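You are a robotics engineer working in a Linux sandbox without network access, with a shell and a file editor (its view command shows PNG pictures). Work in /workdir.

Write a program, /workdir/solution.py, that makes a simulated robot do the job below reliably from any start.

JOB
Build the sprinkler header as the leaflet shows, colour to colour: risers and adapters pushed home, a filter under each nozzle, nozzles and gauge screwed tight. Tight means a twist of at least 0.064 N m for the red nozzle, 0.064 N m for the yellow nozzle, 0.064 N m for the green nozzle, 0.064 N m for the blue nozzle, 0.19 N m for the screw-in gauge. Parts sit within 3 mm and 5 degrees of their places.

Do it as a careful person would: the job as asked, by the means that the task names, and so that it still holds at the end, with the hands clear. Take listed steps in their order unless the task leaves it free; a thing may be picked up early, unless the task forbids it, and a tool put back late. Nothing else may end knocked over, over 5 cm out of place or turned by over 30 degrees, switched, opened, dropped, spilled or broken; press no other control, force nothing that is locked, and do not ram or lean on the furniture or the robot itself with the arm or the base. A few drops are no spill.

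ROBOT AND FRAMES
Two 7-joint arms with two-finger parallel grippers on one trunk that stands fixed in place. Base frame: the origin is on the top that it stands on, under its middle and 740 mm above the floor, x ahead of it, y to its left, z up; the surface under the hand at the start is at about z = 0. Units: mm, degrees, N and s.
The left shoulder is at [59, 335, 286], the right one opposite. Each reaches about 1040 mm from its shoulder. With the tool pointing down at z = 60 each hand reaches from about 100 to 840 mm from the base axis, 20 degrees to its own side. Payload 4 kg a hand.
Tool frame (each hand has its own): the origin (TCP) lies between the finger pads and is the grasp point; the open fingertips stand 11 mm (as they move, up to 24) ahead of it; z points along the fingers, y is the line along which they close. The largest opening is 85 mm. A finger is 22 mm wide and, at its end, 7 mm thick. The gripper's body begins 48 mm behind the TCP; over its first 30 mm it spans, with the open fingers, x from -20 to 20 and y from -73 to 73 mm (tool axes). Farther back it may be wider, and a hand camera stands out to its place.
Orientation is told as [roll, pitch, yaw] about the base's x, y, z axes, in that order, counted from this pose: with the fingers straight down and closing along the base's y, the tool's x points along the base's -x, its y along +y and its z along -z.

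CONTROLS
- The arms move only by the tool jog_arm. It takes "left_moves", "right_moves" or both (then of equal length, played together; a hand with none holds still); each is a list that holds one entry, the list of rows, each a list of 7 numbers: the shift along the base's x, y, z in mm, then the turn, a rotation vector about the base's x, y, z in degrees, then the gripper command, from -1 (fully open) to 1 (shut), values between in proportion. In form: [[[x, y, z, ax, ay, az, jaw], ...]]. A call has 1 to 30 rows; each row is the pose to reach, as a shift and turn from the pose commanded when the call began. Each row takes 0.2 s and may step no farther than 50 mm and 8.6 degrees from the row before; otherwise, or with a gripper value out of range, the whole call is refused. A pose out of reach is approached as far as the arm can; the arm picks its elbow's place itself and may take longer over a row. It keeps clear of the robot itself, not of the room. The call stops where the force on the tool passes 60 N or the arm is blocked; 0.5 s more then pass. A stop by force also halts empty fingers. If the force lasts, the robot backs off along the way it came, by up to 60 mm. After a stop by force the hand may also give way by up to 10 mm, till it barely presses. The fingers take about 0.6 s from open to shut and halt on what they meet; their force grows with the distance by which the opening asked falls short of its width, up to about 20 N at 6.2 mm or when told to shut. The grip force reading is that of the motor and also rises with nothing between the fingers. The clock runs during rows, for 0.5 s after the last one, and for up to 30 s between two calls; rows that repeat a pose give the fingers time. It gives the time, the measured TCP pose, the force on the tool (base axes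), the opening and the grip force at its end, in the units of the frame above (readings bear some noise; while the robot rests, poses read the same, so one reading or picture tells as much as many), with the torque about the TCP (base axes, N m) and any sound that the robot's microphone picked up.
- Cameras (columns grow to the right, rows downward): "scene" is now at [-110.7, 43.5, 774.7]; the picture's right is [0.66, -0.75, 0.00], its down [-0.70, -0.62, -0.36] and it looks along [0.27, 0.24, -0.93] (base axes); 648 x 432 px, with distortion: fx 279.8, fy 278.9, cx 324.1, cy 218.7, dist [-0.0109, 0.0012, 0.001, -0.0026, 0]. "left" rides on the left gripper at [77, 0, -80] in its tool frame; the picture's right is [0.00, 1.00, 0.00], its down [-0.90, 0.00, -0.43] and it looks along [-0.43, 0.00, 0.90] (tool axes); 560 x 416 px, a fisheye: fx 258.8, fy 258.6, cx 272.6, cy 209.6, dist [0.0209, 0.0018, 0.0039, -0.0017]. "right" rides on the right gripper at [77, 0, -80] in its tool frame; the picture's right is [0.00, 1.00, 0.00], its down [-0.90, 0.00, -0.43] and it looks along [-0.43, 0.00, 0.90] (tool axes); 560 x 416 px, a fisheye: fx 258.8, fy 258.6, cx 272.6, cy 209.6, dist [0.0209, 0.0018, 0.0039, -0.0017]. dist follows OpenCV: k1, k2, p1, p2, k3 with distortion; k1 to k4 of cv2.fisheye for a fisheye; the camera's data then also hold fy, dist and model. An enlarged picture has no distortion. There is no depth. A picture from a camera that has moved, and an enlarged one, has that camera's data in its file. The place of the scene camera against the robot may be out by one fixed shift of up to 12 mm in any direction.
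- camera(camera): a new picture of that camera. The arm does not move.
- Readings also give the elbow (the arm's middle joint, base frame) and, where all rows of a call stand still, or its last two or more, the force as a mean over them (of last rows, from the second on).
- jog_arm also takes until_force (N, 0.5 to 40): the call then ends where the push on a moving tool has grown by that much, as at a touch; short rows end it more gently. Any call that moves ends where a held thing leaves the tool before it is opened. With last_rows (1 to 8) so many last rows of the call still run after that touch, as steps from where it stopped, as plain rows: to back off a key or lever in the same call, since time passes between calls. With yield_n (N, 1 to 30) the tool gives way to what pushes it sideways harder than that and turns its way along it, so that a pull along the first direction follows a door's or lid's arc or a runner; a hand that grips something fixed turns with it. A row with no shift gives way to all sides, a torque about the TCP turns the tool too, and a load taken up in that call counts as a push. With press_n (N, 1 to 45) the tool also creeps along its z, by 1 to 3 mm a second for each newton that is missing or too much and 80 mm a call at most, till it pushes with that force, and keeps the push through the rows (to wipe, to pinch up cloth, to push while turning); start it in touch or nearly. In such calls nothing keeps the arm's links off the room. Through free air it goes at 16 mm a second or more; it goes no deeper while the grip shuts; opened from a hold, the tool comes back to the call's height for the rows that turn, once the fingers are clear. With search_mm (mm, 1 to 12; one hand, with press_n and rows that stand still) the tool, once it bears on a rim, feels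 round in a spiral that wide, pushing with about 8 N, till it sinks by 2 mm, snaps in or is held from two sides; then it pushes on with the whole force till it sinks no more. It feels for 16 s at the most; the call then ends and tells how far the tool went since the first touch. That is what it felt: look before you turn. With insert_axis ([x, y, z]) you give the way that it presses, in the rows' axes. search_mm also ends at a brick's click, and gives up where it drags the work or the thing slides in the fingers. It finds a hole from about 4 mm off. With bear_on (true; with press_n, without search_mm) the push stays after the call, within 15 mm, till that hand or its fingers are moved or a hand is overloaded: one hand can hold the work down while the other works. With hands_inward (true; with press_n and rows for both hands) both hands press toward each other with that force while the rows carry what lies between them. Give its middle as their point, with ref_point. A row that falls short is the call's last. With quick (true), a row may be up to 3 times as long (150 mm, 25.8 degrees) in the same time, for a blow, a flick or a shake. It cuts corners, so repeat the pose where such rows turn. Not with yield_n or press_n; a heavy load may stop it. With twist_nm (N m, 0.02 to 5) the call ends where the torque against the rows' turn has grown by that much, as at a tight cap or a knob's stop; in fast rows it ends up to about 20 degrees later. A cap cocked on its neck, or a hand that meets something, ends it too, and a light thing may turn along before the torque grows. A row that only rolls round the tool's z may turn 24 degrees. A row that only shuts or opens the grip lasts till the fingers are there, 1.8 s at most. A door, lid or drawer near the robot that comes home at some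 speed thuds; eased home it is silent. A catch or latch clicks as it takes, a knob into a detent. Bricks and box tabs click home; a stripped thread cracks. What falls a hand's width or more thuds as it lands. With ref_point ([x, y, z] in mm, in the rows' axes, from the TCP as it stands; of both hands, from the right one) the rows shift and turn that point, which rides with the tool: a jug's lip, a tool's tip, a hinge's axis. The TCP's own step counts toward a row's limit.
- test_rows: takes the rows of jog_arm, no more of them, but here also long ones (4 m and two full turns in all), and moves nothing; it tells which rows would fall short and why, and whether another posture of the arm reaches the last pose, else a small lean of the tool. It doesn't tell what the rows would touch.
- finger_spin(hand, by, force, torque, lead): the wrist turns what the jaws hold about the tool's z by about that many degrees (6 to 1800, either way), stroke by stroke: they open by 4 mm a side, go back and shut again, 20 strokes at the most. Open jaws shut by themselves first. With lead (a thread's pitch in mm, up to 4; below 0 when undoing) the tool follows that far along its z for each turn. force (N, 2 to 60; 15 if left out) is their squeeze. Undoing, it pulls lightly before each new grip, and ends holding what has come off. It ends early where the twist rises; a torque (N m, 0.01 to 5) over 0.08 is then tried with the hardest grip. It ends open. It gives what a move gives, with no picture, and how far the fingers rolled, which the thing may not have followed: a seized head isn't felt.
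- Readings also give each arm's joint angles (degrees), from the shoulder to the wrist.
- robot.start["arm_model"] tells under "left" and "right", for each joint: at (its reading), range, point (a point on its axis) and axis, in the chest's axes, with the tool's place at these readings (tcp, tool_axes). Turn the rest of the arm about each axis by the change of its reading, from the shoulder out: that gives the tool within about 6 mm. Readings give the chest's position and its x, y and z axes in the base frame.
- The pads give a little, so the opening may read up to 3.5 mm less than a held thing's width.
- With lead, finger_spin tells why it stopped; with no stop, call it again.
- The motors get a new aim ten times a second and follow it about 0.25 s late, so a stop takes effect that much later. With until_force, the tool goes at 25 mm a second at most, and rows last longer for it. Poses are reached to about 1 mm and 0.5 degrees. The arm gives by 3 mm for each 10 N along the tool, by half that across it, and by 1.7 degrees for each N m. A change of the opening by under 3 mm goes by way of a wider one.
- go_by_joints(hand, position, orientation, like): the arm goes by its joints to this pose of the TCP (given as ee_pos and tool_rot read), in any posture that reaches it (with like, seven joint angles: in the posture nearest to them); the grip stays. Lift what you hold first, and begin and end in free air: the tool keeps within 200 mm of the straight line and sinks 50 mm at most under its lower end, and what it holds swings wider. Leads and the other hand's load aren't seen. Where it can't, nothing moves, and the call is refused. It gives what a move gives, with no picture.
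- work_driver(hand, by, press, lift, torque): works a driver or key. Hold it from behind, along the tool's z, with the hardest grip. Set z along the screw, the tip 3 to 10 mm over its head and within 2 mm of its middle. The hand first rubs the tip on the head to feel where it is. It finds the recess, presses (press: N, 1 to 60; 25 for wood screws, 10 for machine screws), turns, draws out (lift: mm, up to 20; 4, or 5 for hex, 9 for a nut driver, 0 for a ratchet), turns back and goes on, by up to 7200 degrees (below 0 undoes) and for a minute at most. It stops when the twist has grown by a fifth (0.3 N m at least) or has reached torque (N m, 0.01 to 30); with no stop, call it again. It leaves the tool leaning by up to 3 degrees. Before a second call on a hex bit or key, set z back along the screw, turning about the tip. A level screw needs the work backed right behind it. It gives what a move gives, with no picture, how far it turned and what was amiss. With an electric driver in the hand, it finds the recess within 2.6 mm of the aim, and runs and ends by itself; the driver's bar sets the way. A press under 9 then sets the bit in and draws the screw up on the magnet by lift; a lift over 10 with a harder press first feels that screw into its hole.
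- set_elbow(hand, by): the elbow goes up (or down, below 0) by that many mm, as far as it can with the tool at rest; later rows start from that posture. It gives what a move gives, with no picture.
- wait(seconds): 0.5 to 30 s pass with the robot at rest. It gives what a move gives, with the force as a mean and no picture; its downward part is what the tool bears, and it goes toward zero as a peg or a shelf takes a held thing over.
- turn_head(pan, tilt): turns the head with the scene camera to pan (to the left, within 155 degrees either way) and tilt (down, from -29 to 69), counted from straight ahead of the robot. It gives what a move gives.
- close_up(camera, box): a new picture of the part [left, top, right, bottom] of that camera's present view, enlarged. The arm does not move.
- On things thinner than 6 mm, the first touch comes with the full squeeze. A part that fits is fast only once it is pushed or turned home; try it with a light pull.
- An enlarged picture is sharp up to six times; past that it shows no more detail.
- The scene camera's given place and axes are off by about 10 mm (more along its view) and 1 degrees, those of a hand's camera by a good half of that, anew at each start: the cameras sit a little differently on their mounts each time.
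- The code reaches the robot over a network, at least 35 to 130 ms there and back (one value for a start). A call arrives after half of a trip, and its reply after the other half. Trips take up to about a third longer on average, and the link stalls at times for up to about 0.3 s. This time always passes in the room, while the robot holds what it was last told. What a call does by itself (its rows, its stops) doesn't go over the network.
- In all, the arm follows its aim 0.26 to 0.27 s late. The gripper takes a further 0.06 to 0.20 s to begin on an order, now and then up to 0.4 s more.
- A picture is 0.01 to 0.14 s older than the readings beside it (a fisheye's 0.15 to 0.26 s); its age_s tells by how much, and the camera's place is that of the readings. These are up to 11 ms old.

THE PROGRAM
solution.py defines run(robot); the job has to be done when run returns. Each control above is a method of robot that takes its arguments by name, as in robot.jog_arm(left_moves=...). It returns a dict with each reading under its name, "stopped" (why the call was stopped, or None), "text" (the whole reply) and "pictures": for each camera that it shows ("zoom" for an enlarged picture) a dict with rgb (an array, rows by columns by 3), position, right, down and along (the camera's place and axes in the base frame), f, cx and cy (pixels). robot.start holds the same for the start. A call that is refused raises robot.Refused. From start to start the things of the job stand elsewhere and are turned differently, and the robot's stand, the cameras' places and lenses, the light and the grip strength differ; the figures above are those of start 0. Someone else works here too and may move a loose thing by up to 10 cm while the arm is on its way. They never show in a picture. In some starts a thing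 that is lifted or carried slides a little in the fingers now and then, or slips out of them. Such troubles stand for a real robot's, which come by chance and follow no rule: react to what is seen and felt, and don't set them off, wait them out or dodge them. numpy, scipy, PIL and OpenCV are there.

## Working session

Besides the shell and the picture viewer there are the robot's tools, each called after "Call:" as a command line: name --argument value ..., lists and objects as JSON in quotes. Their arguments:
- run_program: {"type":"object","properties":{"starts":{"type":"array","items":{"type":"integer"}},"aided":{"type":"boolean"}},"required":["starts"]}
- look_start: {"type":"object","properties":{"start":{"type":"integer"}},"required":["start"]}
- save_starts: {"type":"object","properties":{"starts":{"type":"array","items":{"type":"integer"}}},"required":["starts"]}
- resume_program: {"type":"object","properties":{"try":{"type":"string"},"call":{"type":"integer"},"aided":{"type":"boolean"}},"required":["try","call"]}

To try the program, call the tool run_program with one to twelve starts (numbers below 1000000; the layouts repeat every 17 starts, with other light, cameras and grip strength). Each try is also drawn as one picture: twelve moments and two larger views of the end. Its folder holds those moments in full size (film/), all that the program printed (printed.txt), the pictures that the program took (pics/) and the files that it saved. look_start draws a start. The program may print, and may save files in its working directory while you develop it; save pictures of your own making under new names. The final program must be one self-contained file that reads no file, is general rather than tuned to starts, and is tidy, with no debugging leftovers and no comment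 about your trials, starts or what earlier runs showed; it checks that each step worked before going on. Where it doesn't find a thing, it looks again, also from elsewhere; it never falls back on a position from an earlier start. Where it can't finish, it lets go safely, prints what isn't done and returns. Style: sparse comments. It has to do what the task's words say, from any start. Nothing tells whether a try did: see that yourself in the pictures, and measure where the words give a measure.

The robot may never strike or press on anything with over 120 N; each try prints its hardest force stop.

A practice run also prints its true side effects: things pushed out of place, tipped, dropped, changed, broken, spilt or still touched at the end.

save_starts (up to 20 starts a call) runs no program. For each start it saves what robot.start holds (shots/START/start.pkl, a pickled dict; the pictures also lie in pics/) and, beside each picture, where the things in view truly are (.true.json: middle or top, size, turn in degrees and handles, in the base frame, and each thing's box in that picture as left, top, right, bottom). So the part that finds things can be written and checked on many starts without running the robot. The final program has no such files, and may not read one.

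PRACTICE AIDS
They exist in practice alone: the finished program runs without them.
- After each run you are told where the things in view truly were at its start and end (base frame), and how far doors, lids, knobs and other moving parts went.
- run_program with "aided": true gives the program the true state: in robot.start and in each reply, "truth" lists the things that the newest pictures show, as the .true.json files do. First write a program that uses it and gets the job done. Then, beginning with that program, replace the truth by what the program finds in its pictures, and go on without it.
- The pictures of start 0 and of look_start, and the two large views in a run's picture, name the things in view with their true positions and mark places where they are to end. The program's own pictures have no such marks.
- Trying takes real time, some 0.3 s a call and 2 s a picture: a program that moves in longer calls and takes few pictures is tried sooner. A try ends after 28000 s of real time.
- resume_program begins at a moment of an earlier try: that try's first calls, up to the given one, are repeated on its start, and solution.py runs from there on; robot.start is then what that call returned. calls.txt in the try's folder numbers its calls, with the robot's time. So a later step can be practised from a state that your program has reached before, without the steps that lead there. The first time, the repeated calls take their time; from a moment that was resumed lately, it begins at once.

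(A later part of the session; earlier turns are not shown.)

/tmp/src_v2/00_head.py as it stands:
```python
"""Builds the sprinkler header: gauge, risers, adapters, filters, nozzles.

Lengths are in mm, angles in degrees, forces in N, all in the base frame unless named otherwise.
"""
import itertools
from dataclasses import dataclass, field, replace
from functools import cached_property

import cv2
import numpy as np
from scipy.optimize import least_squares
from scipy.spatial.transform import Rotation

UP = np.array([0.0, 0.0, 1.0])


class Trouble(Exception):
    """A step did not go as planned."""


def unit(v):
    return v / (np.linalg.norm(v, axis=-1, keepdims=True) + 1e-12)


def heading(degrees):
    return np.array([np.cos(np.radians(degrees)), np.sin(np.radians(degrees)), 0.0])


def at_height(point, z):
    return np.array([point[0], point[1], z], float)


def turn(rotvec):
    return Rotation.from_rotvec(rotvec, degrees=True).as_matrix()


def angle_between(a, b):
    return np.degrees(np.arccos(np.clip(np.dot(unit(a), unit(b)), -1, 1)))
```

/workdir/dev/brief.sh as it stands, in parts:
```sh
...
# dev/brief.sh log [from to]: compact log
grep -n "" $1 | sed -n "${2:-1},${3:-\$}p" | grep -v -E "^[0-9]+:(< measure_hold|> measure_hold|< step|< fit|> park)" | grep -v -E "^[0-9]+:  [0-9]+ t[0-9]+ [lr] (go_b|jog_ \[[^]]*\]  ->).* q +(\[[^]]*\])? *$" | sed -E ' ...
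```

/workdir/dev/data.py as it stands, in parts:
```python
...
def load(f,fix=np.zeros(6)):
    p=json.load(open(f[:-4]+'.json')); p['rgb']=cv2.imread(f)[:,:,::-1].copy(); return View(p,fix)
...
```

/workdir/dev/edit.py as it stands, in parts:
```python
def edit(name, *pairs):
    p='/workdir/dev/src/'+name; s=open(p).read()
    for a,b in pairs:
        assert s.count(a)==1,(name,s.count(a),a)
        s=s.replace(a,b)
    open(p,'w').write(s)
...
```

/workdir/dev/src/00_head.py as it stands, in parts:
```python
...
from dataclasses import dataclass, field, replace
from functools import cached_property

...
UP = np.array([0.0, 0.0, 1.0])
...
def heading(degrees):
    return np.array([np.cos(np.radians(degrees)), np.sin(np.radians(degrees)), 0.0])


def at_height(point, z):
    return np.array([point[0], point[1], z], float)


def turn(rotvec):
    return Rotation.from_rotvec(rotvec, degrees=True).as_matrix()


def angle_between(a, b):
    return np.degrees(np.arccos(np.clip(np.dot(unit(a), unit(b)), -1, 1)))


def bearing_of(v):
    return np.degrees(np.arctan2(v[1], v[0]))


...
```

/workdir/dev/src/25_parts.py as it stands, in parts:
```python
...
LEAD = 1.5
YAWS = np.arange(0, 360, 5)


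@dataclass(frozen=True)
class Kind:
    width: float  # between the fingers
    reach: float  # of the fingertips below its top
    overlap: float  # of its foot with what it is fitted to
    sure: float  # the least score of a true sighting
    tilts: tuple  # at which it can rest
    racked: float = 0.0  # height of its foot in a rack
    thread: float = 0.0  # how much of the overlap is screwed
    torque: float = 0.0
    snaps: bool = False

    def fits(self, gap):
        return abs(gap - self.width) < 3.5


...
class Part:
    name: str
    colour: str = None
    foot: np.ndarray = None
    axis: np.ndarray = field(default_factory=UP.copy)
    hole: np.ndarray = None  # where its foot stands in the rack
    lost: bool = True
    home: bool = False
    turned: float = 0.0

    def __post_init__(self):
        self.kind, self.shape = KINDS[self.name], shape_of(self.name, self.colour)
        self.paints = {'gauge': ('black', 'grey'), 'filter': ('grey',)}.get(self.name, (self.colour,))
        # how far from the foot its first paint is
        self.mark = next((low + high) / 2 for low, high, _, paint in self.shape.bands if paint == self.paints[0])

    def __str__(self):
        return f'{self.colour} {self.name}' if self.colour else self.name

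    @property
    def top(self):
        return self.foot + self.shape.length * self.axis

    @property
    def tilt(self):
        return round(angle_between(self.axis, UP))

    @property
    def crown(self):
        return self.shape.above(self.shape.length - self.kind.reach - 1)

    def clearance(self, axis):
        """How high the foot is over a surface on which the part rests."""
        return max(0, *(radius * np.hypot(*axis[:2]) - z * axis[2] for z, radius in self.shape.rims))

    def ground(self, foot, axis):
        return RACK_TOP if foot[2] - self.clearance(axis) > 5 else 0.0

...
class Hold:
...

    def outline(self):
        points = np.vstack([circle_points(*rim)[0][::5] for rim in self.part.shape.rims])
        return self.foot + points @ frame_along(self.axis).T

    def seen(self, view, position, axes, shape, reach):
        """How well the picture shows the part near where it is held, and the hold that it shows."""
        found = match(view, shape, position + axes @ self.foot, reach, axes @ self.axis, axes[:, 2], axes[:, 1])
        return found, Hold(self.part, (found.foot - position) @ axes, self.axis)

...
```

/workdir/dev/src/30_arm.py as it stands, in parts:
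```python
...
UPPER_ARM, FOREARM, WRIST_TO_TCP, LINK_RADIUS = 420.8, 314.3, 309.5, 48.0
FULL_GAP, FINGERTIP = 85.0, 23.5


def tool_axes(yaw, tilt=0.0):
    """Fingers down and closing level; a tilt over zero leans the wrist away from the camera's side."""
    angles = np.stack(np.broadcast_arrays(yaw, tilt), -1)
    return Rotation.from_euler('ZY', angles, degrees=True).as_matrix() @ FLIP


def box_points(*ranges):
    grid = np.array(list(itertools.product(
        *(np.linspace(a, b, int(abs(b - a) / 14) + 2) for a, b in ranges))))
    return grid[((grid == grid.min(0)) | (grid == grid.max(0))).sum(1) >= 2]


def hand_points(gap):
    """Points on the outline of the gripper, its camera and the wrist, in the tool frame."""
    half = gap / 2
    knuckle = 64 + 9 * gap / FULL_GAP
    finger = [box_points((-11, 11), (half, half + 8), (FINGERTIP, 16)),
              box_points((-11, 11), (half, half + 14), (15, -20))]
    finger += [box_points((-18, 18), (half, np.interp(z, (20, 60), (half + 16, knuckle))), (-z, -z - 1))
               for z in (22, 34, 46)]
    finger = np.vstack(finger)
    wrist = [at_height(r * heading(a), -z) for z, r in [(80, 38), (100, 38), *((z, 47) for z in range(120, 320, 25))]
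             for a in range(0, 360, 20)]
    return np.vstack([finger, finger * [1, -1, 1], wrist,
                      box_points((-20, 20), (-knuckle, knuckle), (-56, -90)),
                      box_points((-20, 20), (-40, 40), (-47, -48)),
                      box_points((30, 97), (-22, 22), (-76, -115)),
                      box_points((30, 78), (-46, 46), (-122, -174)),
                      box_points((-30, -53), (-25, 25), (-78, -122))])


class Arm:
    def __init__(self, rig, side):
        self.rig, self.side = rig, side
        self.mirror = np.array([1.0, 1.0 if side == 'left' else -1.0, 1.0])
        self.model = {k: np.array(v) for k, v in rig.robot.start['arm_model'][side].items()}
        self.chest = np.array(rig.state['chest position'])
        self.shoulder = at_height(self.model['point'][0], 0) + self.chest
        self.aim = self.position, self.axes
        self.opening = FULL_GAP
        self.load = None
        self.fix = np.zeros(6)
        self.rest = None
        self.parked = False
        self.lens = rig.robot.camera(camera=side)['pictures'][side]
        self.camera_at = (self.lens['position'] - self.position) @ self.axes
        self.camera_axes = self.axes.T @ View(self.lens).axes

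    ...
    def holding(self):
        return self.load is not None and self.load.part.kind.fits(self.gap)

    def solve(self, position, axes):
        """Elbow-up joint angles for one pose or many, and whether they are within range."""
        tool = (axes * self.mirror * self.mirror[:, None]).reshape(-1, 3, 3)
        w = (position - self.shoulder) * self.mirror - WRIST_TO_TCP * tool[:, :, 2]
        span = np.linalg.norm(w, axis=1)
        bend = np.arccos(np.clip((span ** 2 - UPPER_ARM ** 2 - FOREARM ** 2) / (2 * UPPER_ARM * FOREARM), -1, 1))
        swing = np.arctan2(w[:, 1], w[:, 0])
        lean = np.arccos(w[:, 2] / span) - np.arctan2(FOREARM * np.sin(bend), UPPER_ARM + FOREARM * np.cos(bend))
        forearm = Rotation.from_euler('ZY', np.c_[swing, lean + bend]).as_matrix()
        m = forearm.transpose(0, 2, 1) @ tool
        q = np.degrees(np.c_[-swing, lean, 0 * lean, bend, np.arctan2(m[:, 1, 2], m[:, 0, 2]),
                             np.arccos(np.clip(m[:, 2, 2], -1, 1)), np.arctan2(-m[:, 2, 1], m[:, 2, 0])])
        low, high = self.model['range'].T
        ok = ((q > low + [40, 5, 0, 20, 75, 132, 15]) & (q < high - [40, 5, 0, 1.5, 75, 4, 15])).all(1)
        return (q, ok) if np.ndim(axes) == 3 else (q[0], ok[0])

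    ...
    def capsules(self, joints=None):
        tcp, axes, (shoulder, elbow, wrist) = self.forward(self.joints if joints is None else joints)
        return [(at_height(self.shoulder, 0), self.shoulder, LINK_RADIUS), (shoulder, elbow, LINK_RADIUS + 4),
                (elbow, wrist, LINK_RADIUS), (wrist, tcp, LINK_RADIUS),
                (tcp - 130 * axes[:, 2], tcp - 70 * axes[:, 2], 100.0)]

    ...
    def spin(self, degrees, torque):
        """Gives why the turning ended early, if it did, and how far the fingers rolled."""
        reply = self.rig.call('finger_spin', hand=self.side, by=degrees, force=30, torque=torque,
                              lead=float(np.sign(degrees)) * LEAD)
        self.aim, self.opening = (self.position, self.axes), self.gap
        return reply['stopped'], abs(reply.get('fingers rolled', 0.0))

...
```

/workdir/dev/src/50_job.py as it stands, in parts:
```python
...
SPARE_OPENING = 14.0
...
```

```bash
cd /workdir; p(){ echo "=== $1"; sed -n "$2,$3p" runs/022_start$1/log.txt | sed -E 's/ +/ /g; s/\[ /[/g; s/ cpu[0-9]+//' | cut -c1-${W:-210}; }; W=190 p 1 403 458; grep -h "fing " runs/022_start{1,2,9,11,14,16}/log.txt | sed -E 's/ +/ /g; s/\[ /[/g; s/\{.*\}//; s/ F \[[^]]*\]//' | cut -c1-260 | awk 'NR<=8 || NR>=24' | head -70
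```

```text
=== 1
> step adapter red 1
> pick Plan(55 left red adapter lean-20 sp14 f[10.2 0. 44.5] at[60.7 151.7 45.3] to[249.3 150.3 97.5])
 264 t1111 l jog_ [0. 0. 0. 0. 0. 0. 0.] -> [250.1 -62.6 217. ] [-0. -0. -160.] F [0.3 0.2 0.3] gap 41.5 q 
 265 t1116 l go_b -> [60.7 151.3 194. ] [-0. -20. 145.] F [-0.3 0.2 -1.7] gap 41.5 q [64 4 -7 130 -12 62 -28] 
 266 t1118 l jog_ [0. 0.4 -100.2 -0.2 0.1 0.1 0. ] -> [58.6 151.1 94.7] [0. -20. 145.] F [-0.1 0.2 0.6] gap 41.5 q 
 267 camera left [([58.0, 154.0, 24.0], 0)]
 268 close_up left [([58.0, 154.0, 24.0], 0)]
 match refine M([56.8 155.2 0. ] ax[0.0, 0.0, 1.0] e0.57 p0.94 r0.79 s1.28)
 269 t1127 l jog_ [0.7 0.2 0. -0. 0. -0. 0. ] -> [59.7 150.6 94.6] [0. -20. 145.] F [-0.9 0.5 0.2] gap 41.5 q 
 270 t1129 l jog_ [1.7 1.4 -0.8 0. 0. 0. 0. ] -> [61.9 151.7 92.4] [0. -20. 145.] F [-1. 0.2 0. ] gap 41.5 q 
 271 t1131 l jog_ [-0.5 0.3 1.4 0. 0. 0. 0. ] -> [62. 152.8 93.9] [0. -20. 145.] F [-0.1 0.8 -0.3] gap 41.5 q 
 272 t1133 l jog_ [-0.6 -0.8 -0.1 0. 0. 0. 0. ] -> [61.9 151.6 93.7] [0. -20. 145.] F [0.4 0. 0. ] gap 41.5 q 
 273 t1137 l jog_ [0. 0. -48.5 0. 0. 0. 0. ] {'until_force': 8} -> [61.7 153. 45.2] [0. -20. 145.] F [-0.3 -0.4 -0.2] gap 41.5 q 
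 274 t1139 l jog_ [-0.3 -1. 0.1 0. 0. 0. 0. ] -> [60.7 152. 45.4] [0. -20. 145.] F [0.1 -0.5 -0.3] gap 41.5 q 
 275 t1140 l jog_ [0.7 -0. -0.1 0. 0. 0. 0. ] -> [60.7 152.1 45.4] [0. -20. 145.] F [0.4 -0.8 0.9] gap 41.5 q 
 276 t1142 l jog_ [0.7 -0.1 -0.1 0. 0. 0. 0. ] -> [61.9 153. 45.6] [0. -20. 145.] F [0.3 -1. 0.5] gap 41.5 q 
 277 t1144 l jog_ [0. 0. 0. 0. 0. 0. 1.] -> [61.9 153. 45.6] [0. -20. 145.] F [0.6 0. 0.2] gap 26.0 q 
 278 close_up left [([58.0, 155.0, 24.0], 0)]
 seen Hold([10.5 0. 44.7] lean-20.0) -> [M([56.4 156.1 0.3] ax[0.0, 0.0, 1.0] e0.46 p0.80 r0.76 s0.98) Hold([9.6 0.5 44.7] lean-20.0)]
 279 t1148 l jog_ [0. 0. 25. 0. 0. 0. 1.] -> [62.4 151.8 71.1] [0. -20. 145.] F [0.3 0. -0.4] gap 26.0 q 
> fit left 1
> hover left [249.3 150.3 97.5] 15.00 1
 280 t1150 l jog_ [0. 0. 40. 0. 0. 0. 1.] -> [63.5 151.8 111.8] [0. -20. 145.] F [0.4 -0.2 -0.7] gap 26.0 q 
 281 t1153 l go_b -> [255.7 148.8 202.9] [0. -20. 155.] F [-0.1 0.4 0.6] gap 26.0 q [37 17 0 111 -5 71 -10] 
> check_hold left
 282 close_up left [([251.0, 150.0, 169.0], 4)]
< follow [M([250.1 151.1 148.9] ax[0.07, -0.03, 1.0] e0.44 p0.97 r0.73 s1.14) Hold([13. 0.2 52.8] lean-16.0)]
< check_hold False
 283 t1168 l go_b -> [250.4 149.2 211.4] [-0. -16. 135.] F [-0.2 0.6 -0.5] gap 26.0 q [42 13 -2 113 1 70 0] 
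> check_hold left
 284 close_up left [([249.0, 151.0, 177.0], 8)]
< follow [M([251.6 149.2 154.4] ax[-0.1, 0.09, 0.99] e0.62 p0.99 r0.77 s1.38) Hold([16.6 -0.6 54.6] lean-23.6)]
< check_hold False
 285 t1176 l go_b -> [251.6 144. 213.8] [-0. -24. 115.] F [0. 1. -0.1] gap 26.0 q [49 18 -2 108 6 76 11] 
> check_hold left
 286 close_up left [([248.0, 150.0, 180.0], 0)]
< follow [M([248.5 149.8 157.1] ax[-0.0, -0.0, 1.0] e0.60 p0.98 r0.76 s1.32) Hold([16.7 0.5 54.6] lean-23.6)]
< check_hold True
< hover R
 287 close_up left [([248.0, 150.0, 180.0], 0)]
 match M([251. 151. 47.5] ax[0.0, 0.0, 1.0] e0.58 p1.02 r0.85 s1.45)
> lower left [251. 151. 97.5] R 15.00 12.50
 288 t1191 l jog_ [2.6 1.3 -39.6 -0. 0.1 0.1 1. ] -> [255.8 146.7 173.4] [-0. -24. 115.] F [0.1 0.6 0.5] gap 26.0 q 
 289 t1193 l jog_ [-1.7 -1.3 0.8 0. 0. 0. 1. ] -> [254. 144. 175.1] [-0. -24. 115.] F [0.4 -0.3 -0.1] gap 26.0 q 
 290 t1194 l jog_ [0.1 1.4 -0.9 0. 0. 0. 1. ] -> [254. 145.4 174.9] [-0. -24. 115.] F [0.1 0.7 -0.4] gap 26.0 q 
 291 t1197 l jog_ [0. 0. -26. 0. 0. 0. 1.] {'until_force': 4} -> [252.7 144.6 168.8] [-0. -24. 115.] F [0. -0.3 0.6] gap 26.0 q stopped in row 5 (left hand): the force on the tool changed by
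 292 t1201 l jog_ [0. 0. 0. 0. 0. 0. 1.] {'press_n': 10, 'search_mm': 4, 'insert_axis': [0, 0, -1]} -> [253. 144.4 160.1] [0. -24. 115.] F [0. -0.6 -0.2] gap 26.0 q stopped in row 2 (left ha
 293 t1203 l jog_ [-0.3 0.3 0. 0. 0. 0. 1. ] -> [253. 144.4 160.1] [0. -24. 115.] F [0.1 0.8 -0.6] gap 26.0 q 
 294 t1206 l jog_ [0. 0. -14.9 0. 0. 0. 1. ] {'until_force': 22} -> [253.4 143.6 155.3] [0. -24. 115.] F [-0.5 0.6 0.3] gap 26.0 q stopped in row 9 (left hand): the force on the tool changed
 295 t1208 l jog_ [0. 0. 0. 0. 0. 0. 1.] -> [253.4 143.6 155.3] [0. -24. 115.] F [-0.1 -0.2 0.5] gap 26.0 q 
 296 t1210 l jog_ [0. 0. 0. 0. 0. 0. 0.] -> [253.4 143.6 155.3] [0. -24. 115.] F [0.2 0.7 -0.1] gap 41.0 q 
 297 t1213 l jog_ [0. 0. 53.5 0. 0. 0. 0. ] -> [254.8 143.9 209.3] [0. -24. 115.] F [0.2 0.4 -0.6] gap 41.0 q 
> stands red adapter 1
 298 close_up left [([250.0, 150.0, 122.0], 0)]
 match M([250. 151. 97.5] ax[0.0, 0.0, 1.0] e0.59 p0.99 r0.79 s1.37)
< stands True
 143 t596 r fing  -> [249.4 219.3 105.7] [-1. 0. 60.] gap 62.0 q [88 50 34 73 -27 65 -173] ['fingers rolled: 720.0']
 144 t659 r fing  -> [250. 219.9 102.9] [-0. 0. 59.] gap 63.3 q [88 50 34 73 -28 64 -173] ['fingers rolled: 720.0']
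 145 t732 r fing  -> [249.9 220. 100.4] [-0. 1. 125.] gap 62.2 q [81 48 18 73 -15 61 -115] the twist at the wrist rose to the torque asked for ['fingers rolled: 680.0']
 534 t1859 l fing  -> [248.2 150.4 169.8] [-0. 0. 30.] gap 36.1 q [19 7 -26 130 4 44 102] ['fingers rolled: 720.0']
 535 t1925 l fing  -> [250.2 150.7 170. ] [-1. 1. 31.] gap 36.1 q [-22 25 -82 129 32 51 69] ['fingers rolled: 720.0']
 536 t1991 l fing  -> [250. 150.6 174. ] [-1. -1. -120.] gap 37.2 q [-10 66 -115 128 56 92 176] ['fingers rolled: 691.0']
 545 t2085 l fing  -> [250.1 149.8 167.3] [-0. -0. 125.] gap 35.7 q [26 7 -19 129 4 44 7] ['fingers rolled: 720.0']
 546 t2138 l fing  -> [249.8 149.9 168.2] [0. 0. -55.] gap 36.7 q [-18 43 -96 128 47 67 131] ['fingers rolled: 720.0']
 617 t3264 l fing  -> [250.5 150.8 168.1] [-1. -1. -25.] gap 36.0 q [-22 36 -92 130 43 59 109] ['fingers rolled: 720.0']
 627 t3348 l fing  -> [250.3 149.3 168.7] [-0. -1. -25.] gap 36.2 q [4 9 -43 130 9 44 152] ['fingers rolled: 690.0']
 628 t3411 l fing  -> [249.8 150.6 169.6] [-1. -1. -25.] gap 37.2 q [-22 35 -92 129 42 59 110] ['fingers rolled: 720.0']
 629 t3474 l fing  -> [250.4 151.4 169.9] [-1. -1. -25.] gap 36.2 q [-22 37 -94 130 44 60 108] ['fingers rolled: 720.0']
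 639 t3564 l fing  -> [249.1 149.2 166.6] [-1. -0. 125.] gap 36.6 q [29 7 -16 130 4 44 7] ['fingers rolled: 720.0']
 640 t3620 l fing  -> [250.2 149.1 166.9] [1. 0. -55.] gap 36.6 q [-17 41 -95 129 47 66 131] ['fingers rolled: 720.0']
 641 t3680 l fing  -> [250. 148.7 167.1] [1. -0. -55.] gap 36.6 q [-17 41 -95 129 47 65 132] ['fingers rolled: 720.0']
 123 t258 r fing  -> [250.4 220.4 106.7] [1. -0. 60.] gap 63.2 q [87 50 33 74 -28 64 -171] ['fingers rolled: 720.0']
 124 t321 r fing  -> [250.5 220.2 104.7] [0. -0. 60.] gap 63.2 q [88 50 34 74 -29 64 -172] ['fingers rolled: 720.0']
 125 t391 r fing  -> [250.3 219.4 102.9] [-1. -1. 124.] gap 62.6 q [80 47 19 75 -16 59 -116] the twist at the wrist rose to the torque asked for ['fingers rolled: 682.0']
 506 t1057 l fing  -> [249.3 149.5 170. ] [1. -0. 129.] gap 37.6 q [31 7 -13 129 1 45 6] ['fingers rolled: 720.0']
 507 t1104 l fing  -> [251.1 150.3 168.9] [-0. 1. 2.] gap 37.1 q [-20 27 -82 128 33 53 96] the twist at the wrist rose to the torque asked for ['fingers rolled: 547.0']
 126 t337 r fing  -> [249.8 219.9 107.2] [-0. -0. 60.] gap 63.7 q [88 50 34 74 -28 64 -172] ['fingers rolled: 720.0']
 127 t400 r fing  -> [250.1 219.6 104.1] [0. -0. 60.] gap 63.7 q [87 50 32 74 -27 64 -172] ['fingers rolled: 720.0']
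 128 t462 r fing  -> [249.7 220.5 101.8] [-0. 0. 60.] gap 63.2 q [87 50 32 73 -27 64 -173] ['fingers rolled: 720.0']
 129 t488 r fing  -> [250. 220. 102.2] [0. -0. -122.] gap 63.2 q [65 48 -12 72 10 61 -20] the twist at the wrist rose to the torque asked for ['fingers rolled: 41.0']
 546 t1895 l fing  -> [250.8 149.9 170.3] [-1. -0. 129.] gap 37.4 q [33 6 -12 129 3 45 4] ['fingers rolled: 720.0']
 547 t1957 l fing  -> [250.4 149.6 169.7] [0. -1. 40.] gap 37.4 q [-17 24 -79 128 31 52 59] the twist at the wrist rose to the torque asked for ['fingers rolled: 630.0']
 579 t2084 r fing  -> [251.6 79.4 189.1] [0. 0. 55.] gap 35.9 q [84 28 29 96 -15 60 -175] ['fingers rolled: 720.0']
 580 t2141 r fing  -> [251.4 79.7 187. ] [1. -0. 112.] gap 37.2 q [80 27 23 96 -13 60 -121] the twist at the wrist rose to the torque asked for ['fingers rolled: 530.0']
 615 t2281 l fing  -> [251.1 11.1 206.9] [0. -0. -70.] gap 35.9 q [8 40 -81 108 42 71 146] ['fingers rolled: 720.0']
 616 t2350 l fing  -> [251.5 11.5 205.2] [-0. -1. 40.] gap 37.2 q [20 24 -53 108 23 60 57] the twist at the wrist rose to the torque asked for ['fingers rolled: 611.0']
 644 t2473 l fing  -> [252.3 -61. 224.1] [0. 0. -75.] gap 37.5 q [22 41 -73 94 41 76 154] ['fingers rolled: 720.0']
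 645 t2542 l fing  -> [252.9 -59.4 221.7] [-0. -0. 9.] gap 37.5 q [30 30 -51 95 26 66 84] ['fingers rolled: 637.0']
 646 t2561 l fing  -> [252.4 -60.4 221.9] [-0. -1. 10.] gap 37.5 q [31 30 -50 95 25 66 83] the twist at the wrist rose to the torque asked for ['fingers rolled: 53.0']
 130 t373 l fing  -> [249.8 220. 107.2] [1. -1. -15.] gap 63.2 q [-27 39 -84 142 56 50 96] ['fingers rolled: 720.0']
 131 t437 l fing  -> [250. 219.9 105.6] [0. -1. -16.] gap 63.2 q [-26 38 -83 142 57 49 96] ['fingers rolled: 720.0']
 132 t502 l fing  -> [249.6 219.6 104.6] [1. 0. -134.] gap 63.2 q [-10 86 -124 143 60 107 176] ['fingers rolled: 479.0']
 133 t542 l fing  -> [249.8 220. 103.9] [-1. -1. 47.] gap 62.4 q [-27 42 -86 143 60 52 28] the twist at the wrist rose to the torque asked for ['fingers rolled: 224.0']
 540 t1792 l fing  -> [250. 150. 169.1] [-0. 0. 140.] gap 37.7 q [31 6 -14 130 3 44 -7] ['fingers rolled: 720.0']
 541 t1867 l fing  -> [250.4 149.5 169.1] [-1. -0. 153.] gap 37.7 q [4 10 -45 128 11 46 -30] the twist at the wrist rose to the torque asked for ['fingers rolled: 707.0']
 580 t2026 l fing  -> [250.3 80.6 187.1] [-0. -0. 30.] gap 37.1 q [9 17 -53 119 18 52 78] ['fingers rolled: 720.0']
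 581 t2082 l fing  -> [250.8 81. 185.3] [-0. -0. 38.] gap 37.1 q [5 19 -59 119 22 52 66] the twist at the wrist rose to the torque asked for ['fingers rolled: 534.0']
 609 t2202 l fing  -> [251.8 10.5 205.8] [0. -0. -70.] gap 36.1 q [8 39 -81 108 42 70 147] ['fingers rolled: 720.0']
 610 t2271 l fing  -> [251.3 11.3 204.8] [-1. -1. 5.] gap 37.0 q [16 25 -59 109 26 59 88] ['fingers rolled: 645.0']
 611 t2290 l fing  -> [251.1 11.2 204.7] [-1. -1. -8.] gap 35.7 q [14 27 -62 108 28 61 100] the twist at the wrist rose to the torque asked for ['fingers rolled: 73.0']
 643 t2426 r fing  -> [249.8 -60.2 224. ] [-0. 0. 165.] gap 37.5 q [51 9 -4 114 1 57 -70] ['fingers rolled: 720.0']
 644 t2481 r fing  -> [250. -60.4 222.3] [-0. 1. -115.] gap 37.5 q [34 10 -22 114 4 57 7] the twist at the wrist rose to the torque asked for ['fingers rolled: 514.0']
 107 t301 r fing  -> [249.4 -80.1 107.3] [-1. -1. 45.] gap 63.2 q [88 24 45 129 -27 36 -158] ['fingers rolled: 720.0']
 108 t364 r fing  -> [250.2 -80.6 106. ] [-0. -1. 45.] gap 63.2 q [89 24 47 129 -29 36 -156] ['fingers rolled: 720.0']
 109 t436 r fing  -> [249.8 -80.2 103.4] [-1. 0. 112.] gap 63.0 q [77 22 30 129 -19 33 -101] the twist at the wrist rose to the torque asked for ['fingers rolled: 681.0']
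 491 t1626 l fing  -> [249.6 -149.9 170.1] [-0. -0. 45.] gap 37.1 q [49 40 -35 83 25 65 48] ['fingers rolled: 720.0']
 492 t1681 l fing  -> [249.4 -150. 168.7] [-1. -1. 48.] gap 37.3 q [51 39 -31 84 22 64 46] the twist at the wrist rose to the torque asked for ['fingers rolled: 514.0']
 524 t1811 l fing  -> [250.6 -218.8 187.8] [-1. 0. 45.] gap 37.3 q [56 45 -30 67 22 73 50] ['fingers rolled: 720.0']
 525 t1869 l fing  -> [250.3 -219. 186. ] [-1. 1. 81.] gap 37.3 q [61 43 -20 68 14 70 19] the twist at the wrist rose to the torque asked for ['fingers rolled: 560.0']
 561 t2018 r fing  -> [249.3 -290. 204.1] [-0. -0. -176.] gap 37.5 q [6 -8 -5 135 -1 53 -6] ['fingers rolled: 720.0']
 562 t2063 r fing  -> [249.7 -291.3 201.9] [-0. -1. 80.] gap 37.5 q [-9 -8 -16 135 -4 52 -104] the twist at the wrist rose to the torque asked for ['fingers rolled: 482.0']
 602 t2232 r fing  -> [250.1 -358. 224.3] [0. -0. 20.] gap 36.2 q [-94 -26 -55 131 -24 67 -108] ['fingers rolled: 720.0']
 603 t2290 r fing  -> [249.8 -358.2 222.1] [-0. -1. 50.] gap 36.9 q [-85 -21 -53 132 -20 63 -87] the twist at the wrist rose to the torque asked for ['fingers rolled: 565.0']
 212 t706 l fing  -> [250.1 519.6 108.4] [0. -0. 35.] gap 63.6 q [-96 35 -71 134 50 46 134] ['fingers rolled: 720.0']
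 213 t769 l fing  -> [250.3 520.1 106.2] [-0. -0. 35.] gap 63.6 q [-97 36 -72 134 51 46 134] ['fingers rolled: 720.0']
 214 t842 l fing  -> [250. 520. 103.6] [-0. -0. 98.] gap 63.1 q [-92 31 -63 134 45 40 77] the twist at the wrist rose to the torque asked for ['fingers rolled: 683.0']
 590 t1887 l fing  -> [251.1 450.8 170.5] [0. -2. -140.] gap 36.0 q [-21 2 13 134 -1 46 -6] ['fingers rolled: 720.0']
 591 t1936 l fing  -> [251. 451. 167.6] [1. 1. 94.] gap 36.5 q [-24 2 10 135 -1 44 120] the twist at the wrist rose to the torque asked for ['fingers rolled: 509.0']
 630 t2090 l fing  -> [249.3 380.5 188.3] [-1. 0. -175.] gap 37.6 q [-9 -6 5 137 2 49 8] ['fingers rolled: 720.0']
 631 t2146 l fing  -> [248.6 379.3 185.2] [-1. -0. -178.] gap 37.6 q [-7 -5 6 137 2 48 10] the twist at the wrist rose to the torque asked for ['fingers rolled: 531.0']
 671 t2305 r fing  -> [247.9 306.9 206.4] [-1. -2. 100.] gap 37.2 q [79 54 18 40 -15 86 -147] ['fingers rolled: 720.0']
 672 t2372 r fing  -> [248.2 305.6 204. ] [-2. 2. -131.] gap 37.2 q [71 54 -6 41 5 84 -26] the twist at the wrist rose to the torque asked for ['fingers rolled: 561.0']
```

```bash
cd /workdir; grep -n -E "put yellow (nozzle|adapter)" runs/022_start12/log.txt; grep -h -E "put .* from" runs/022_start*/log.txt | cut -c1-110 | awk '{print}' | head -60
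```

```text
97:   put yellow adapter [218.8 323.3   0. ] [0.0, 0.0, 1.0] 
99:   put yellow nozzle [213.8 251.8   0. ] [0.0, 0.0, 1.0] 
139:   put yellow adapter [180.1 180.2   0. ] [0.0, 0.0, 1.0] from [217.6 323.5   0. ]
255:   put yellow nozzle [180.1  60.2   0. ] [0.0, 0.0, 1.0] from [213.1 251.4  -0. ]
370:   put yellow nozzle [178.6 179.6   0. ] [0.0, 0.0, 1.0] from [180.1  61.    0. ]
568:   put yellow nozzle [180.6  60.5   0. ] [0.0, 0.0, 1.0] from [178.6 179.6   0. ]
569:   put yellow adapter [180.3 180.7   0. ] [0.0, 0.0, 1.0] 
573:   put yellow adapter [180.3 181.7   0. ] [0.0, 0.0, 1.0] 
   put gauge [212.5 -95.8  18. ] [0.0, 0.0, 1.0] from [213.7 -90.6  18. ]
   put filter [162.1 -63.   12. ] [0.0, 0.0, 1.0] from [163.7 -59.3  12. ]
   put filter [114.5 -57.6  12. ] [0.0, 0.0, 1.0] from [118.5 -54.9  12. ]
   put yellow nozzle [210.4 329.7   0. ] [0.0, 0.0, 1.0] from [260.4 277.    0. ]
   put filter [118.1 -55.5  12. ] [0.0, 0.0, 1.0] from [114.5 -57.6  12. ]
   put yellow nozzle [210.4 330.3   0. ] [0.0, 0.0, 1.0] from [210.5 325.    0. ]
   put yellow adapter [179.6   0.3   0. ] [0.0, 0.0, 1.0] from [209.4   2.2   0. ]
   put green nozzle [147.8 215.   -0. ] [0.0, 0.0, 1.0] from [187.3 -87.5   0. ]
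   put green nozzle [187.5 -87.1   0. ] [0.0, 0.0, 1.0] from [147.8 215.   -0. ]
   put yellow riser [285.3 398.   10. ] [0.0, 0.0, 1.0] from [288.5 401.4  10. ]
   put green nozzle [ 140.4 -120.1    0. ] [0.0, 0.0, 1.0] from [ 61.7 -64.4   0. ]
   put yellow riser [288.9 400.7  10. ] [0.0, 0.0, 1.0] from [285.3 398.   10. ]
   put yellow nozzle [110.9  38.    0. ] [0.0, 0.0, 1.0] from [112.6  42.6   0. ]
   put yellow adapter [180.1 180.2   0. ] [0.0, 0.0, 1.0] from [217.6 323.5   0. ]
   put blue adapter [160.1 260.2   0. ] [0.0, 0.0, 1.0] from [147.3 346.9   0. ]
   put red nozzle [180.1 120.2   0. ] [0.0, 0.0, 1.0] from [276.6 149.4   0. ]
   put yellow nozzle [180.1  60.2   0. ] [0.0, 0.0, 1.0] from [213.1 251.4  -0. ]
   put yellow nozzle [178.6 179.6   0. ] [0.0, 0.0, 1.0] from [180.1  61.    0. ]
   put yellow nozzle [180.6  60.5   0. ] [0.0, 0.0, 1.0] from [178.6 179.6   0. ]
   put filter [ 269.  -216.8   12. ] [0.0, 0.0, 1.0] from [ 271.3 -221.2   12. ]
   put red nozzle [80.  99.9  0. ] [0.0, 0.0, 1.0] from [50.4 62.6 -0. ]
   put yellow adapter [290.3 172.3  -0. ] [0.0, 0.0, 1.0] from [294.6 171.7   0. ]
   put green adapter [235.5 446.8   0. ] [0.0, 0.0, 1.0] from [ 52.7 218.    0. ]
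   put blue adapter [158.7 176.4  -0. ] [0.0, 0.0, 1.0] from [154.3 175.5   0. ]
   put red nozzle [ 80.4 103.9   0. ] [0.0, 0.0, 1.0] from [80.  99.9  0. ]
   put yellow adapter [296.  174.9   0. ] [0.0, 0.0, 1.0] from [290.9 173.    0. ]
   put filter [ 275.3 -549.3   12. ] [0.0, 0.0, 1.0] from [ 271.5 -547.5   12. ]
   put yellow adapter [119.8 220.1   0. ] [0.0, 0.0, 1.0] from [181.7 405.5  -0. ]
   put red nozzle [179.8 -79.9   0. ] [0.0, 0.0, 1.0] from [291.6 300.    0. ]
   put yellow nozzle [179.8 600.1   0. ] [0.0, 0.0, 1.0] from [204.2 350.   -0. ]
   put yellow nozzle [179.7 180.1   0. ] [0.0, 0.0, 1.0] from [291.  136.5   0. ]
   put blue riser [220.4 636.1  10. ] [0.0, 0.0, 1.0] from [216.8 638.1  10. ]
   put yellow nozzle [162.8  43.5   0. ] [0.0, 0.0, 1.0] from [166.3  46.6   0. ]
   put green nozzle [ 41.9 -94.7   0. ] [0.0, 0.0, 1.0] from [ 38.5 -97.2   0. ]
   put red nozzle [180.2  40.1   0. ] [0.0, 0.0, 1.0] from [283.6  19.9   0. ]
   put red adapter [ 77.8 170.1   0. ] [0.0, 0.0, 1.0] from [ 82.6 171.8  -0. ]
   put yellow nozzle [125.8 104.7   0. ] [0.0, 0.0, 1.0] from [130.  106.1   0. ]
   put yellow nozzle [130.7 106.    0. ] [0.0, 0.0, 1.0] from [125.8 104.7   0. ]
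   put red nozzle [181.2  39.5   0. ] [0.0, 0.0, 1.0] from [176.8  40.4   0. ]
   put red nozzle [184.7  41.9   0. ] [0.0, 0.0, 1.0] from [180.9  40.2   0. ]
```

```bash
cd /workdir; cat dev/offline.py dev/plantest.py dev/lytest.py dev/edit.py dev/build.sh; grep -c "> tamp" runs/02[12]*/log.txt | tr '\n' ' '; grep -h -A12 "> tamp" runs/022_start9/log.txt | cut -c1-170 | head -30
```

```text
exec(open('/workdir/dev/data.py').read())
import time
class Mock:
    def __init__(s,n): s.start=pickle.load(open(f'/workdir/shots/{n}/start.pkl','rb'))
    def camera(s,camera): return s.start
def world(n):
    j=Job.__new__(Job); j.rig=Rig(Mock(n)); b=j.bench=Bench(np.array([250. if M[n][0]<272 else 300.,round((M[n][1]-80)/50)*50+80,0.]),90.); b.depths[:]=110
    fs=[np.array(x[1]) for x in LAY[n] if x[0]=='fs']; k=0
    for p in b.loose:
        if p.name=='gauge':
            c=np.mean(fs,0); a=[x[2] for x in LAY[n] if x[0]=='fs'][0]; f=c+76.6*heading(a+90)
        elif p.name=='filter': f=fs[k]; k+=1
        elif n==8 and p.name=='riser' and p.colour in('red','green'): f=[158,412] if p.colour=='red' else [168,471]
        else: f=[np.array(x[1]) for x in LAY[n] if x[0]==p.colour[0]+p.name[0]][0]
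        b.put(p,at_height(f,p.kind.racked),UP)
    for a in j.rig.arms:
        y=min(b.middle[1]+530,700) if a.side=='left' else min(b.middle[1]-450,-520)
        q=[a.solve(np.array([280,y,400.]),tool_axes(w)) for w in (180,)][0][0]; a.rest=q; a.parked=True
        j.rig.state[a.side+'_joint angles']=q
    return j
exec(open('/workdir/dev/offline.py').read())
def d(pl): return f'{pl.arm.side[0]}'+(f'{pl.hold.lean:+.0f}' if abs(pl.hold.lean)>1 else '')+('o' if abs((pl.hold.foot+pl.hold.axis*(16.5-pl.hold.foot[2])/pl.hold.axis[2])[0])>3 else '')+(f'({pl.cost:.0f})' if pl.cost>70 else '')
for n in (map(int,sys.argv[1:]) if sys.argv[1:] else range(17)):
    j=world(n); b=j.bench; out=[]; t=time.time(); b.depths[:]=np.where(abs(b.strips)<260,130,200)
    for p,(name,_,o) in zip(list(b.loose),STEPS):
        if not p.kind.racked and not j.plan(p,[b.seat(name,o)],o,True,EASY+20):
            de=j.detour(p,o,True); tag=p.colour[0]+name[0]
            out.append(f'[{tag} {(p.foot-b.middle)[:2].round()} '+(f'{d(de)}]' if de else 'NONE]'))
            if de: p.foot=de.foot
    for name,col,o in STEPS:
        p=[p for p in b.loose if (p.name,p.colour)==(name,col)][0]
        pl=j.plan(p,[b.seat(name,o)],o)
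        tag=(col or ' ')[0].strip()+name[0]
        out.append(f'{tag}:NONE{(p.foot-b.middle)[:2].round()}' if not pl else f'{tag}:{d(pl)}')
        b.loose.remove(p); p.foot=b.seat(name,o); b.stacks[o].append(p)
    print(n,' '.join(out),round(time.time()-t),flush=True)
exec(open('/workdir/dev/offline.py').read())
rng=np.random.default_rng(int(sys.argv[1])); res={}
def d(pl): return f'{pl.arm.side[0]}{pl.hold.lean:+.0f}'+('t' if pl.spare<10 else '')+f'({pl.cost:.0f})'
for it in range(int(sys.argv[2])):
    n=int(rng.integers(17)); n=2 if n==12 else n; j=world(n); b=j.bench; b.depths[:]=np.where(abs(b.strips)<260,130,200); k=int(rng.integers(17)); t=time.time()
    for name,col,o in STEPS[:k]:
        p=b.loose_part(name,col); b.loose.remove(p); b.mount(p,o)
    name,col,o=STEPS[k]; p=b.loose_part(name,col); src=p.foot; seat=b.seat(name,o)
    tilt=rng.choice([x for x in p.kind.tilts if 0<x<180]) if rng.random()<.9 or name=='riser' else 180
    while 1:
        c=at_height(src+rng.random()*(seat-src),0)+[*rng.normal(0,40,2),0]; ax=turn([0,0,rng.uniform(0,360)])@turn([0,tilt,0])@UP
        p.axis=ax; p.foot=at_height(c-ax*p.shape.length/2,p.clearance(ax))
        pts=np.linspace(p.foot,p.top,8)*[1,1,0]
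        if b.blocks(p).gap(pts)>p.shape.radius and min(np.hypot(*(pts-a.shoulder)[:,:2].T).min() for a in j.rig.arms)>46+p.shape.radius and np.hypot(*pts[:,:2].T).min()>48+p.shape.radius: break
    pl=j.plan(p,[seat],o); out=d(pl) if pl else None
    if not pl:
        de=j.detour(p,o,False); out='detour '+d(de) if de else 'NONE'
    print(n,p,tilt,(c-b.middle)[:2].round(),round(bearing_of(ax)),'room %.0f'%(b.blocks(p).gap(pts)-p.shape.radius),out,'%.0fs'%(time.time()-t),flush=True)
def edit(name, *pairs):
    p='/workdir/dev/src/'+name; s=open(p).read()
    for a,b in pairs:
        assert s.count(a)==1,(name,s.count(a),a)
        s=s.replace(a,b)
    open(p,'w').write(s)
def between(name, a, b, new):
    p='/workdir/dev/src/'+name; s=open(p).read()
    assert s.count(a)==1,(name,s.count(a),a)
    i=s.index(a); j=s.index(b,i+len(a)) if b else len(s)
    open(p,'w').write(s[:i]+new+s[j:])
#!/bin/bash
# dev/build.sh [extra files...] -> solution.py
cd /workdir; cat dev/src/*.py "$@" > solution.py; python3 -m py_compile solution.py
runs/021_start2/log.txt:0 runs/021_start3/log.txt:0 runs/021_start5/log.txt:0 runs/021_start8/log.txt:0 runs/022_start0/log.txt:2 runs/022_start1/log.txt:0 runs/022_start10/log.txt:0 runs/022_start11/log.txt:1 runs/022_start12/log.txt:0 runs/022_start13/log.txt:0 runs/022_start14/log.txt:0 runs/022_start16/log.txt:0 runs/022_start2/log.txt:0 runs/022_start5/log.txt:0 runs/022_start8/log.txt:1 runs/022_start9/log.txt:2 > tamp green adapter 3 cpu184
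  332 t1197 r jog_ [0. 0. 0. 0. 0. 0. 1.]  -> [252.   11.1 231.6] [  -0.   -0. -150.] F [ 0.8  0.5 -0.4] gap 0.1 q   
  333 t1199 r go_b   -> [249.8   9.8 230.4] [  -0.   -0. -160.] F [ 0.4 -0.2 -0.5] gap 0.1 q [ 58  16  -2 103   0  61 -41]  
  334 t1201 r jog_ [ 0.2  0.2 -7.4  0.   0.   0.   1. ]  -> [249.8  10.  222.8] [  -0.   -0. -160.] F [ 0.1 -0.4 -0.5] gap 0.1 q   
  335 t1206 r jog_ [  0.   0. -32.   0.   0.   0.   1.] {'until_force': 28} -> [251.3  12.6 205.7] [  -0.    0. -160.] F [-0.6 -1.1  2.4] gap 0.1 q  stopped in row 18 (ri
  336 t1208 r jog_ [ 0.  0. 30.  0.  0.  0.  1.]  -> [250.9  13.  235.5] [  -0.    0. -160.] F [ 0.6 -0.4  0.1] gap 0.1 q   
> stands green adapter 3 cpu184
  337 close_up right [([251.0, 11.0, 158.0], 1)]
   match M([250.9  12.3 133.5] ax[0.0, 0.0, 1.0] e0.60 p0.86 r0.77 s1.18)
< stands True
> step adapter blue 4 cpu185
> pick Plan(23 right blue adapter lean0 sp14 f[ 0.  0. 43.] at[189.6 155.9  43. ] to[249.7 -59.9 151.5]) cpu185
  338 t1216 r jog_ [0. 0. 0. 0. 0. 0. 0.]  -> [250.9  13.  235.3] [  -0.    0. -160.] F [-1.  -0.1 -0.1] gap 41.7 q   
--
> tamp blue adapter 4 cpu239
  396 t1472 r jog_ [0. 0. 0. 0. 0. 0. 1.]  -> [251.3 -59.5 248.5] [ -0.  -0. 170.] F [ 0.1  0.2 -0.1] gap 0.0 q   
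  397 t1474 r go_b   -> [249.3 -60.1 247.4] [ -0.   0. 175.] F [-0.2  0.3  0.1] gap 0.0 q [ 54   7  -1 111   0  62 -60]  
  398 t1476 r jog_ [ 0.4  0.2 -6.4  0.   0.   0.   1. ]  -> [250.3 -59.6 241.2] [ -0.   0. 175.] F [-0.8  1.2 -0.6] gap 0.0 q   
  399 t1478 r jog_ [-0.6 -0.3 -0.2  0.   0.   0.   1. ]  -> [248.8 -59.9 241.4] [ -0.   0. 175.] F [-0.1  0.3 -0.8] gap 0.0 q   
  400 t1480 r jog_ [ 0.9 -0.  -0.4  0.   0.   0.   1. ]  -> [250.1 -59.7 241.2] [ -0.   0. 175.] F [ 0.5  0.4 -0.4] gap 0.0 q   
  401 t1482 r jog_ [-0.4 -0.2 -0.2  0.   0.   0.   1. ]  -> [250.4 -60.7 241.3] [ -0.   0. 175.] F [0.3 0.1 0.5] gap 0.0 q   
  402 t1487 r jog_ [  0.   0. -32.   0.   0.   0.   1.] {'until_force': 28} -> [251.3 -57.  223.6] [ -1.   0. 175.] F [0.4 0.  2.5] gap 0.0 q  stopped in row 18 (right ha
  403 t1489 r jog_ [ 0.  0. 30.  0.  0.  0.  1.]  -> [250.8 -56.7 253.6] [ -1.   0. 175.] F [-0.4  0.8  0. ] gap 0.0 q   
> stands blue adapter 4 cpu240
  404 close_up right [([251.0, -59.0, 176.0], 1)]
   match M([250.2 -58.4 151.5] ax[0.0, 0.0, 1.0] e0.62 p0.90 r0.77 s1.24)
< stands True
```

```bash
cd /workdir; cp -r dev/src /tmp/src_v2
python - <<'E'
exec(open('dev/edit.py').read())
# ---- parts
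edit('25_parts.py',
("YAWS = np.arange(0, 360, 5)\n", "YAWS, TILTS = np.arange(0, 360, 5), np.arange(-75, 76, 15)\n"),
("""    snaps: bool = False

    def fits(self, gap):
        return abs(gap - self.width) < 3.5
""", "    snaps: bool = False\n"),
("""    hole: np.ndarray = None  # where its foot stands in the rack
    lost: bool = True
    home: bool = False
    turned: float = 0.0
""", """    seen_from: float = np.inf  # how far off the camera was that gave its place
    lost: bool = True
    home: bool = False
    tight: bool = False
    turned: float = 0.0
"""),
("""    @property
    def tilt(self):""", """    @property
    def middle(self):
        return (self.foot + self.top) / 2

    @property
    def tilt(self):"""),
("""    def ground(self, foot, axis):""", """    def laid(self, spot, bearing):
        \"\"\"Its foot and axis when it lies on a spot of the bench.\"\"\"
        axis = turn(bearing * UP) @ turn([0, min(self.kind.tilts, key=lambda tilt: abs(tilt - 90)), 0]) @ UP
        return at_height(spot - axis * self.shape.length / 2, self.clearance(axis)), axis

    def ground(self, foot, axis):"""),
)
between('25_parts.py', "@dataclass\nclass Hold:", "    def outline(self):", '''FINGERTIP, HALF_PAD = 23.5, 11.0
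PAD = np.array([[x, 0.0, z] for x in range(-10, 11) for z in range(4, 23)])


@dataclass
class Hold:
    """A part's foot and axis in the tool frame; the pads have it `along` that axis, where it has this width."""
    part: Part
    foot: np.ndarray
    axis: np.ndarray
    along: float
    width: float

    @classmethod
    def by_top(cls, part, lean, offset=0.0):
        across, _, axis = tool_axes(0, lean)
        along = part.shape.length - part.kind.reach + np.abs(axis) @ [HALF_PAD, 0, 7]
        return cls(part, (FINGERTIP - 7) * UP - along * axis + offset * across, axis,
                   min(along, part.shape.length - 4), part.kind.width)

    @classmethod
    def off_ground(cls, part, axis, along, width, tilt, side=0.5):
        """As deep between the fingers as the ground allows at this tilt, from one side of the pads (0) to the other (1)."""
        heights = (PAD - FINGERTIP * UP) @ tool_axes(0, tilt)[2] + HALF_PAD * abs(np.sin(np.radians(tilt)))
        wanted = part.clearance(part.axis) + along * part.axis[2] - 3.0
        misses = np.abs(heights - wanted)
        points = PAD[misses < misses.min() + 0.5]
        return cls(part, points[round(side * (len(points) - 1))] - along * axis, axis, along, width)

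    @property
    def lean(self):
        return np.degrees(np.arctan2(self.axis[0], -self.axis[2]))

    @property
    def endwise(self):
        return abs(self.axis[1]) > 0.7

    @property
    def pinch(self):
        return self.foot + self.along * self.axis

    @property
    def centred(self):
        return abs(self.lean) < 2.5 and abs(self.pinch[0]) < 1.2

    @property
    def sound(self):
        """Whether the pads have enough of the part, and no more of the hand meets it."""
        along, radius = np.array([(z, band[2]) for band in self.part.shape.bands for z in np.arange(*band[:2])]).T
        x, _, z = (self.foot + np.outer(along, self.axis)).T
        between = (np.abs(x) < HALF_PAD) & (z < FINGERTIP - 1) & (2 * radius > self.width - 1.5)
        fouling = (np.abs(x) < 26) & (z < FINGERTIP + 8) & (2 * radius > self.width + 1.5)
        return self.endwise or between.sum() >= 5 and not fouling.any() and z.min() > -34

    def fits(self, gap):
        return abs(gap - self.width) < 3.5

    def slid(self, drop, lean):
        """The hold after the part has slid along the fingers and swivelled between them."""
        spin = turn([0, -lean, 0])
        return replace(self, foot=self.pinch + spin @ (self.foot - self.pinch) + drop * UP, axis=spin @ self.axis)

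    def poses(self, foot, axis):
        """The tool's positions and axes that have the part on this foot with this axis; the fingers close level."""
        tilt, bearing = angle_between(axis, UP), bearing_of(axis)
        if self.endwise:
            axes = tool_axes(bearing - 90 * np.sign(self.axis[1]), TILTS)
        elif abs(axis[2]) > 0.99:
            axes = tool_axes(YAWS, self.lean + tilt)
        else:
            axes = tool_axes(bearing + np.array([0, 180]), self.lean + np.array([tilt, -tilt]))
        return foot + self.along * axis - axes @ self.pinch, axes

''')
edit('25_parts.py', ("return found, Hold(self.part, (found.foot - position) @ axes, self.axis)", "return found, replace(self, foot=(found.foot - position) @ axes)"))
open('dev/src/25_parts.py','a').write('''def top_holds(part):
    for lean, offset in itertools.product((0, 4, -4, 10, -10, 20, -20, 30, -30, 45, -45, 60, -60), (0, 6, -6)):
        yield 15 * bool(lean) + tilt_cost(lean) + 3 * abs(offset), Hold.by_top(part, lean, offset)


def fallen_holds(part):
    shape = part.shape
    places = [(along, 2 * radius) for low, high, radius, _ in shape.bands if high - low > 7
              for along in np.linspace(low + 3.5, high - 3.5, min(int((high - low) / 5), 4))]
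    for tilt, way in itertools.product(TILTS, (1, -1)):
        axis = tool_axes(0, tilt - way * angle_between(part.axis, UP))[2]
        for along, width in places:
            cost = tilt_cost(tilt) + 40 * abs(along / shape.length - 0.65) + 2 * (2 * shape.radius - width)
            yield cost, Hold.off_ground(part, axis, along, width, tilt)
        for side in (0.5, 0, 1) if shape.length < 70 and abs(part.axis[2]) < 0.1 else ():
            hold = Hold.off_ground(part, way * heading(90), shape.length / 2, shape.length, tilt, side)
            yield tilt_cost(tilt) + 30 + 50 * abs(side - 0.5), hold


def tilt_cost(tilt):
    return 0.6 * np.abs(tilt) + 0.006 * tilt ** 2


def grasps(part):
    """(cost, hold, spare opening of the fingers) of the ways to take a part, the cheapest first."""
    holds = [(cost, hold) for cost, hold in (fallen_holds if part.tilt else top_holds)(part) if hold.sound]
    return sorted(((cost + extra, hold, spare) for cost, hold in holds
                   for extra, spare in ((0, SPARE_OPENING), (35, SPARE_OPENING / 2))), key=lambda grasp: grasp[0])


''')
edit('25_parts.py', ("FINGERTIP, HALF_PAD = 23.5, 11.0\n", "FINGERTIP, HALF_PAD, SPARE_OPENING = 23.5, 11.0, 14.0\n"))
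# ---- arm
edit('30_arm.py',
("FULL_GAP, FINGERTIP = 85.0, 23.5\n", "FULL_GAP = 85.0\n"),
("    return grid[((grid == grid.min(0)) | (grid == grid.max(0))).sum(1) >= 2]\n",
 "    sides = ((grid == grid.min(0)) | (grid == grid.max(0))).sum(1)\n    return grid[(sides >= 2) | (grid[:, 2] == grid[:, 2].max())]\n"),
("def hand_points(gap):", "@lru_cache(maxsize=64)\ndef hand_points(gap):"),
("        self.parked = False\n        self.lens", "        self.parked = False\n        self.goal, self.shunned = None, []\n        self.lens"),
("self.load.part.kind.fits(self.gap)", "self.load.fits(self.gap)"),
('''    def solve(self, position, axes):
        """Elbow-up joint angles for one pose or many, and whether they are within range."""''',
 '''    def solve(self, position, axes):
        """Elbow-up joint angles for one pose or many, and by how much they stay within their working range."""'''),
('''        ok = ((q > low + [40, 5, 0, 20, 75, 132, 15]) & (q < high - [40, 5, 0, 1.5, 75, 4, 15])).all(1)
        return (q, ok) if np.ndim(axes) == 3 else (q[0], ok[0])''',
 '''        margin = np.minimum(q - low - [30, 3, 0, 14, 35, 127, 9], high - q - [30, 3, 0, 0.5, 35, 2, 9]).min(1)
        return (q, margin) if np.ndim(axes) == 3 else (q[0], margin[0])'''),
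("(at_height(self.shoulder, 0), self.shoulder, LINK_RADIUS), (shoulder, elbow, LINK_RADIUS + 4),",
 "(at_height(self.shoulder, 0), self.shoulder, LINK_RADIUS), (shoulder, elbow, LINK_RADIUS + 4),"),
("lead=float(np.sign(degrees)) * LEAD)", "lead=float(np.sign(degrees)) * (LEAD + 0.5))"),
)
edit('00_head.py', ("from functools import cached_property", "from functools import cached_property, lru_cache"))
E
sed -n '/^class Space/,$p' dev/src/40_plan.py | head -5
```

```text
class Space:
    """What one arm must keep clear of: the blocks and the robot, whose other arm is at rest."""

    def __init__(self, arm, blocks):
        other = arm.rig.other(arm)
```

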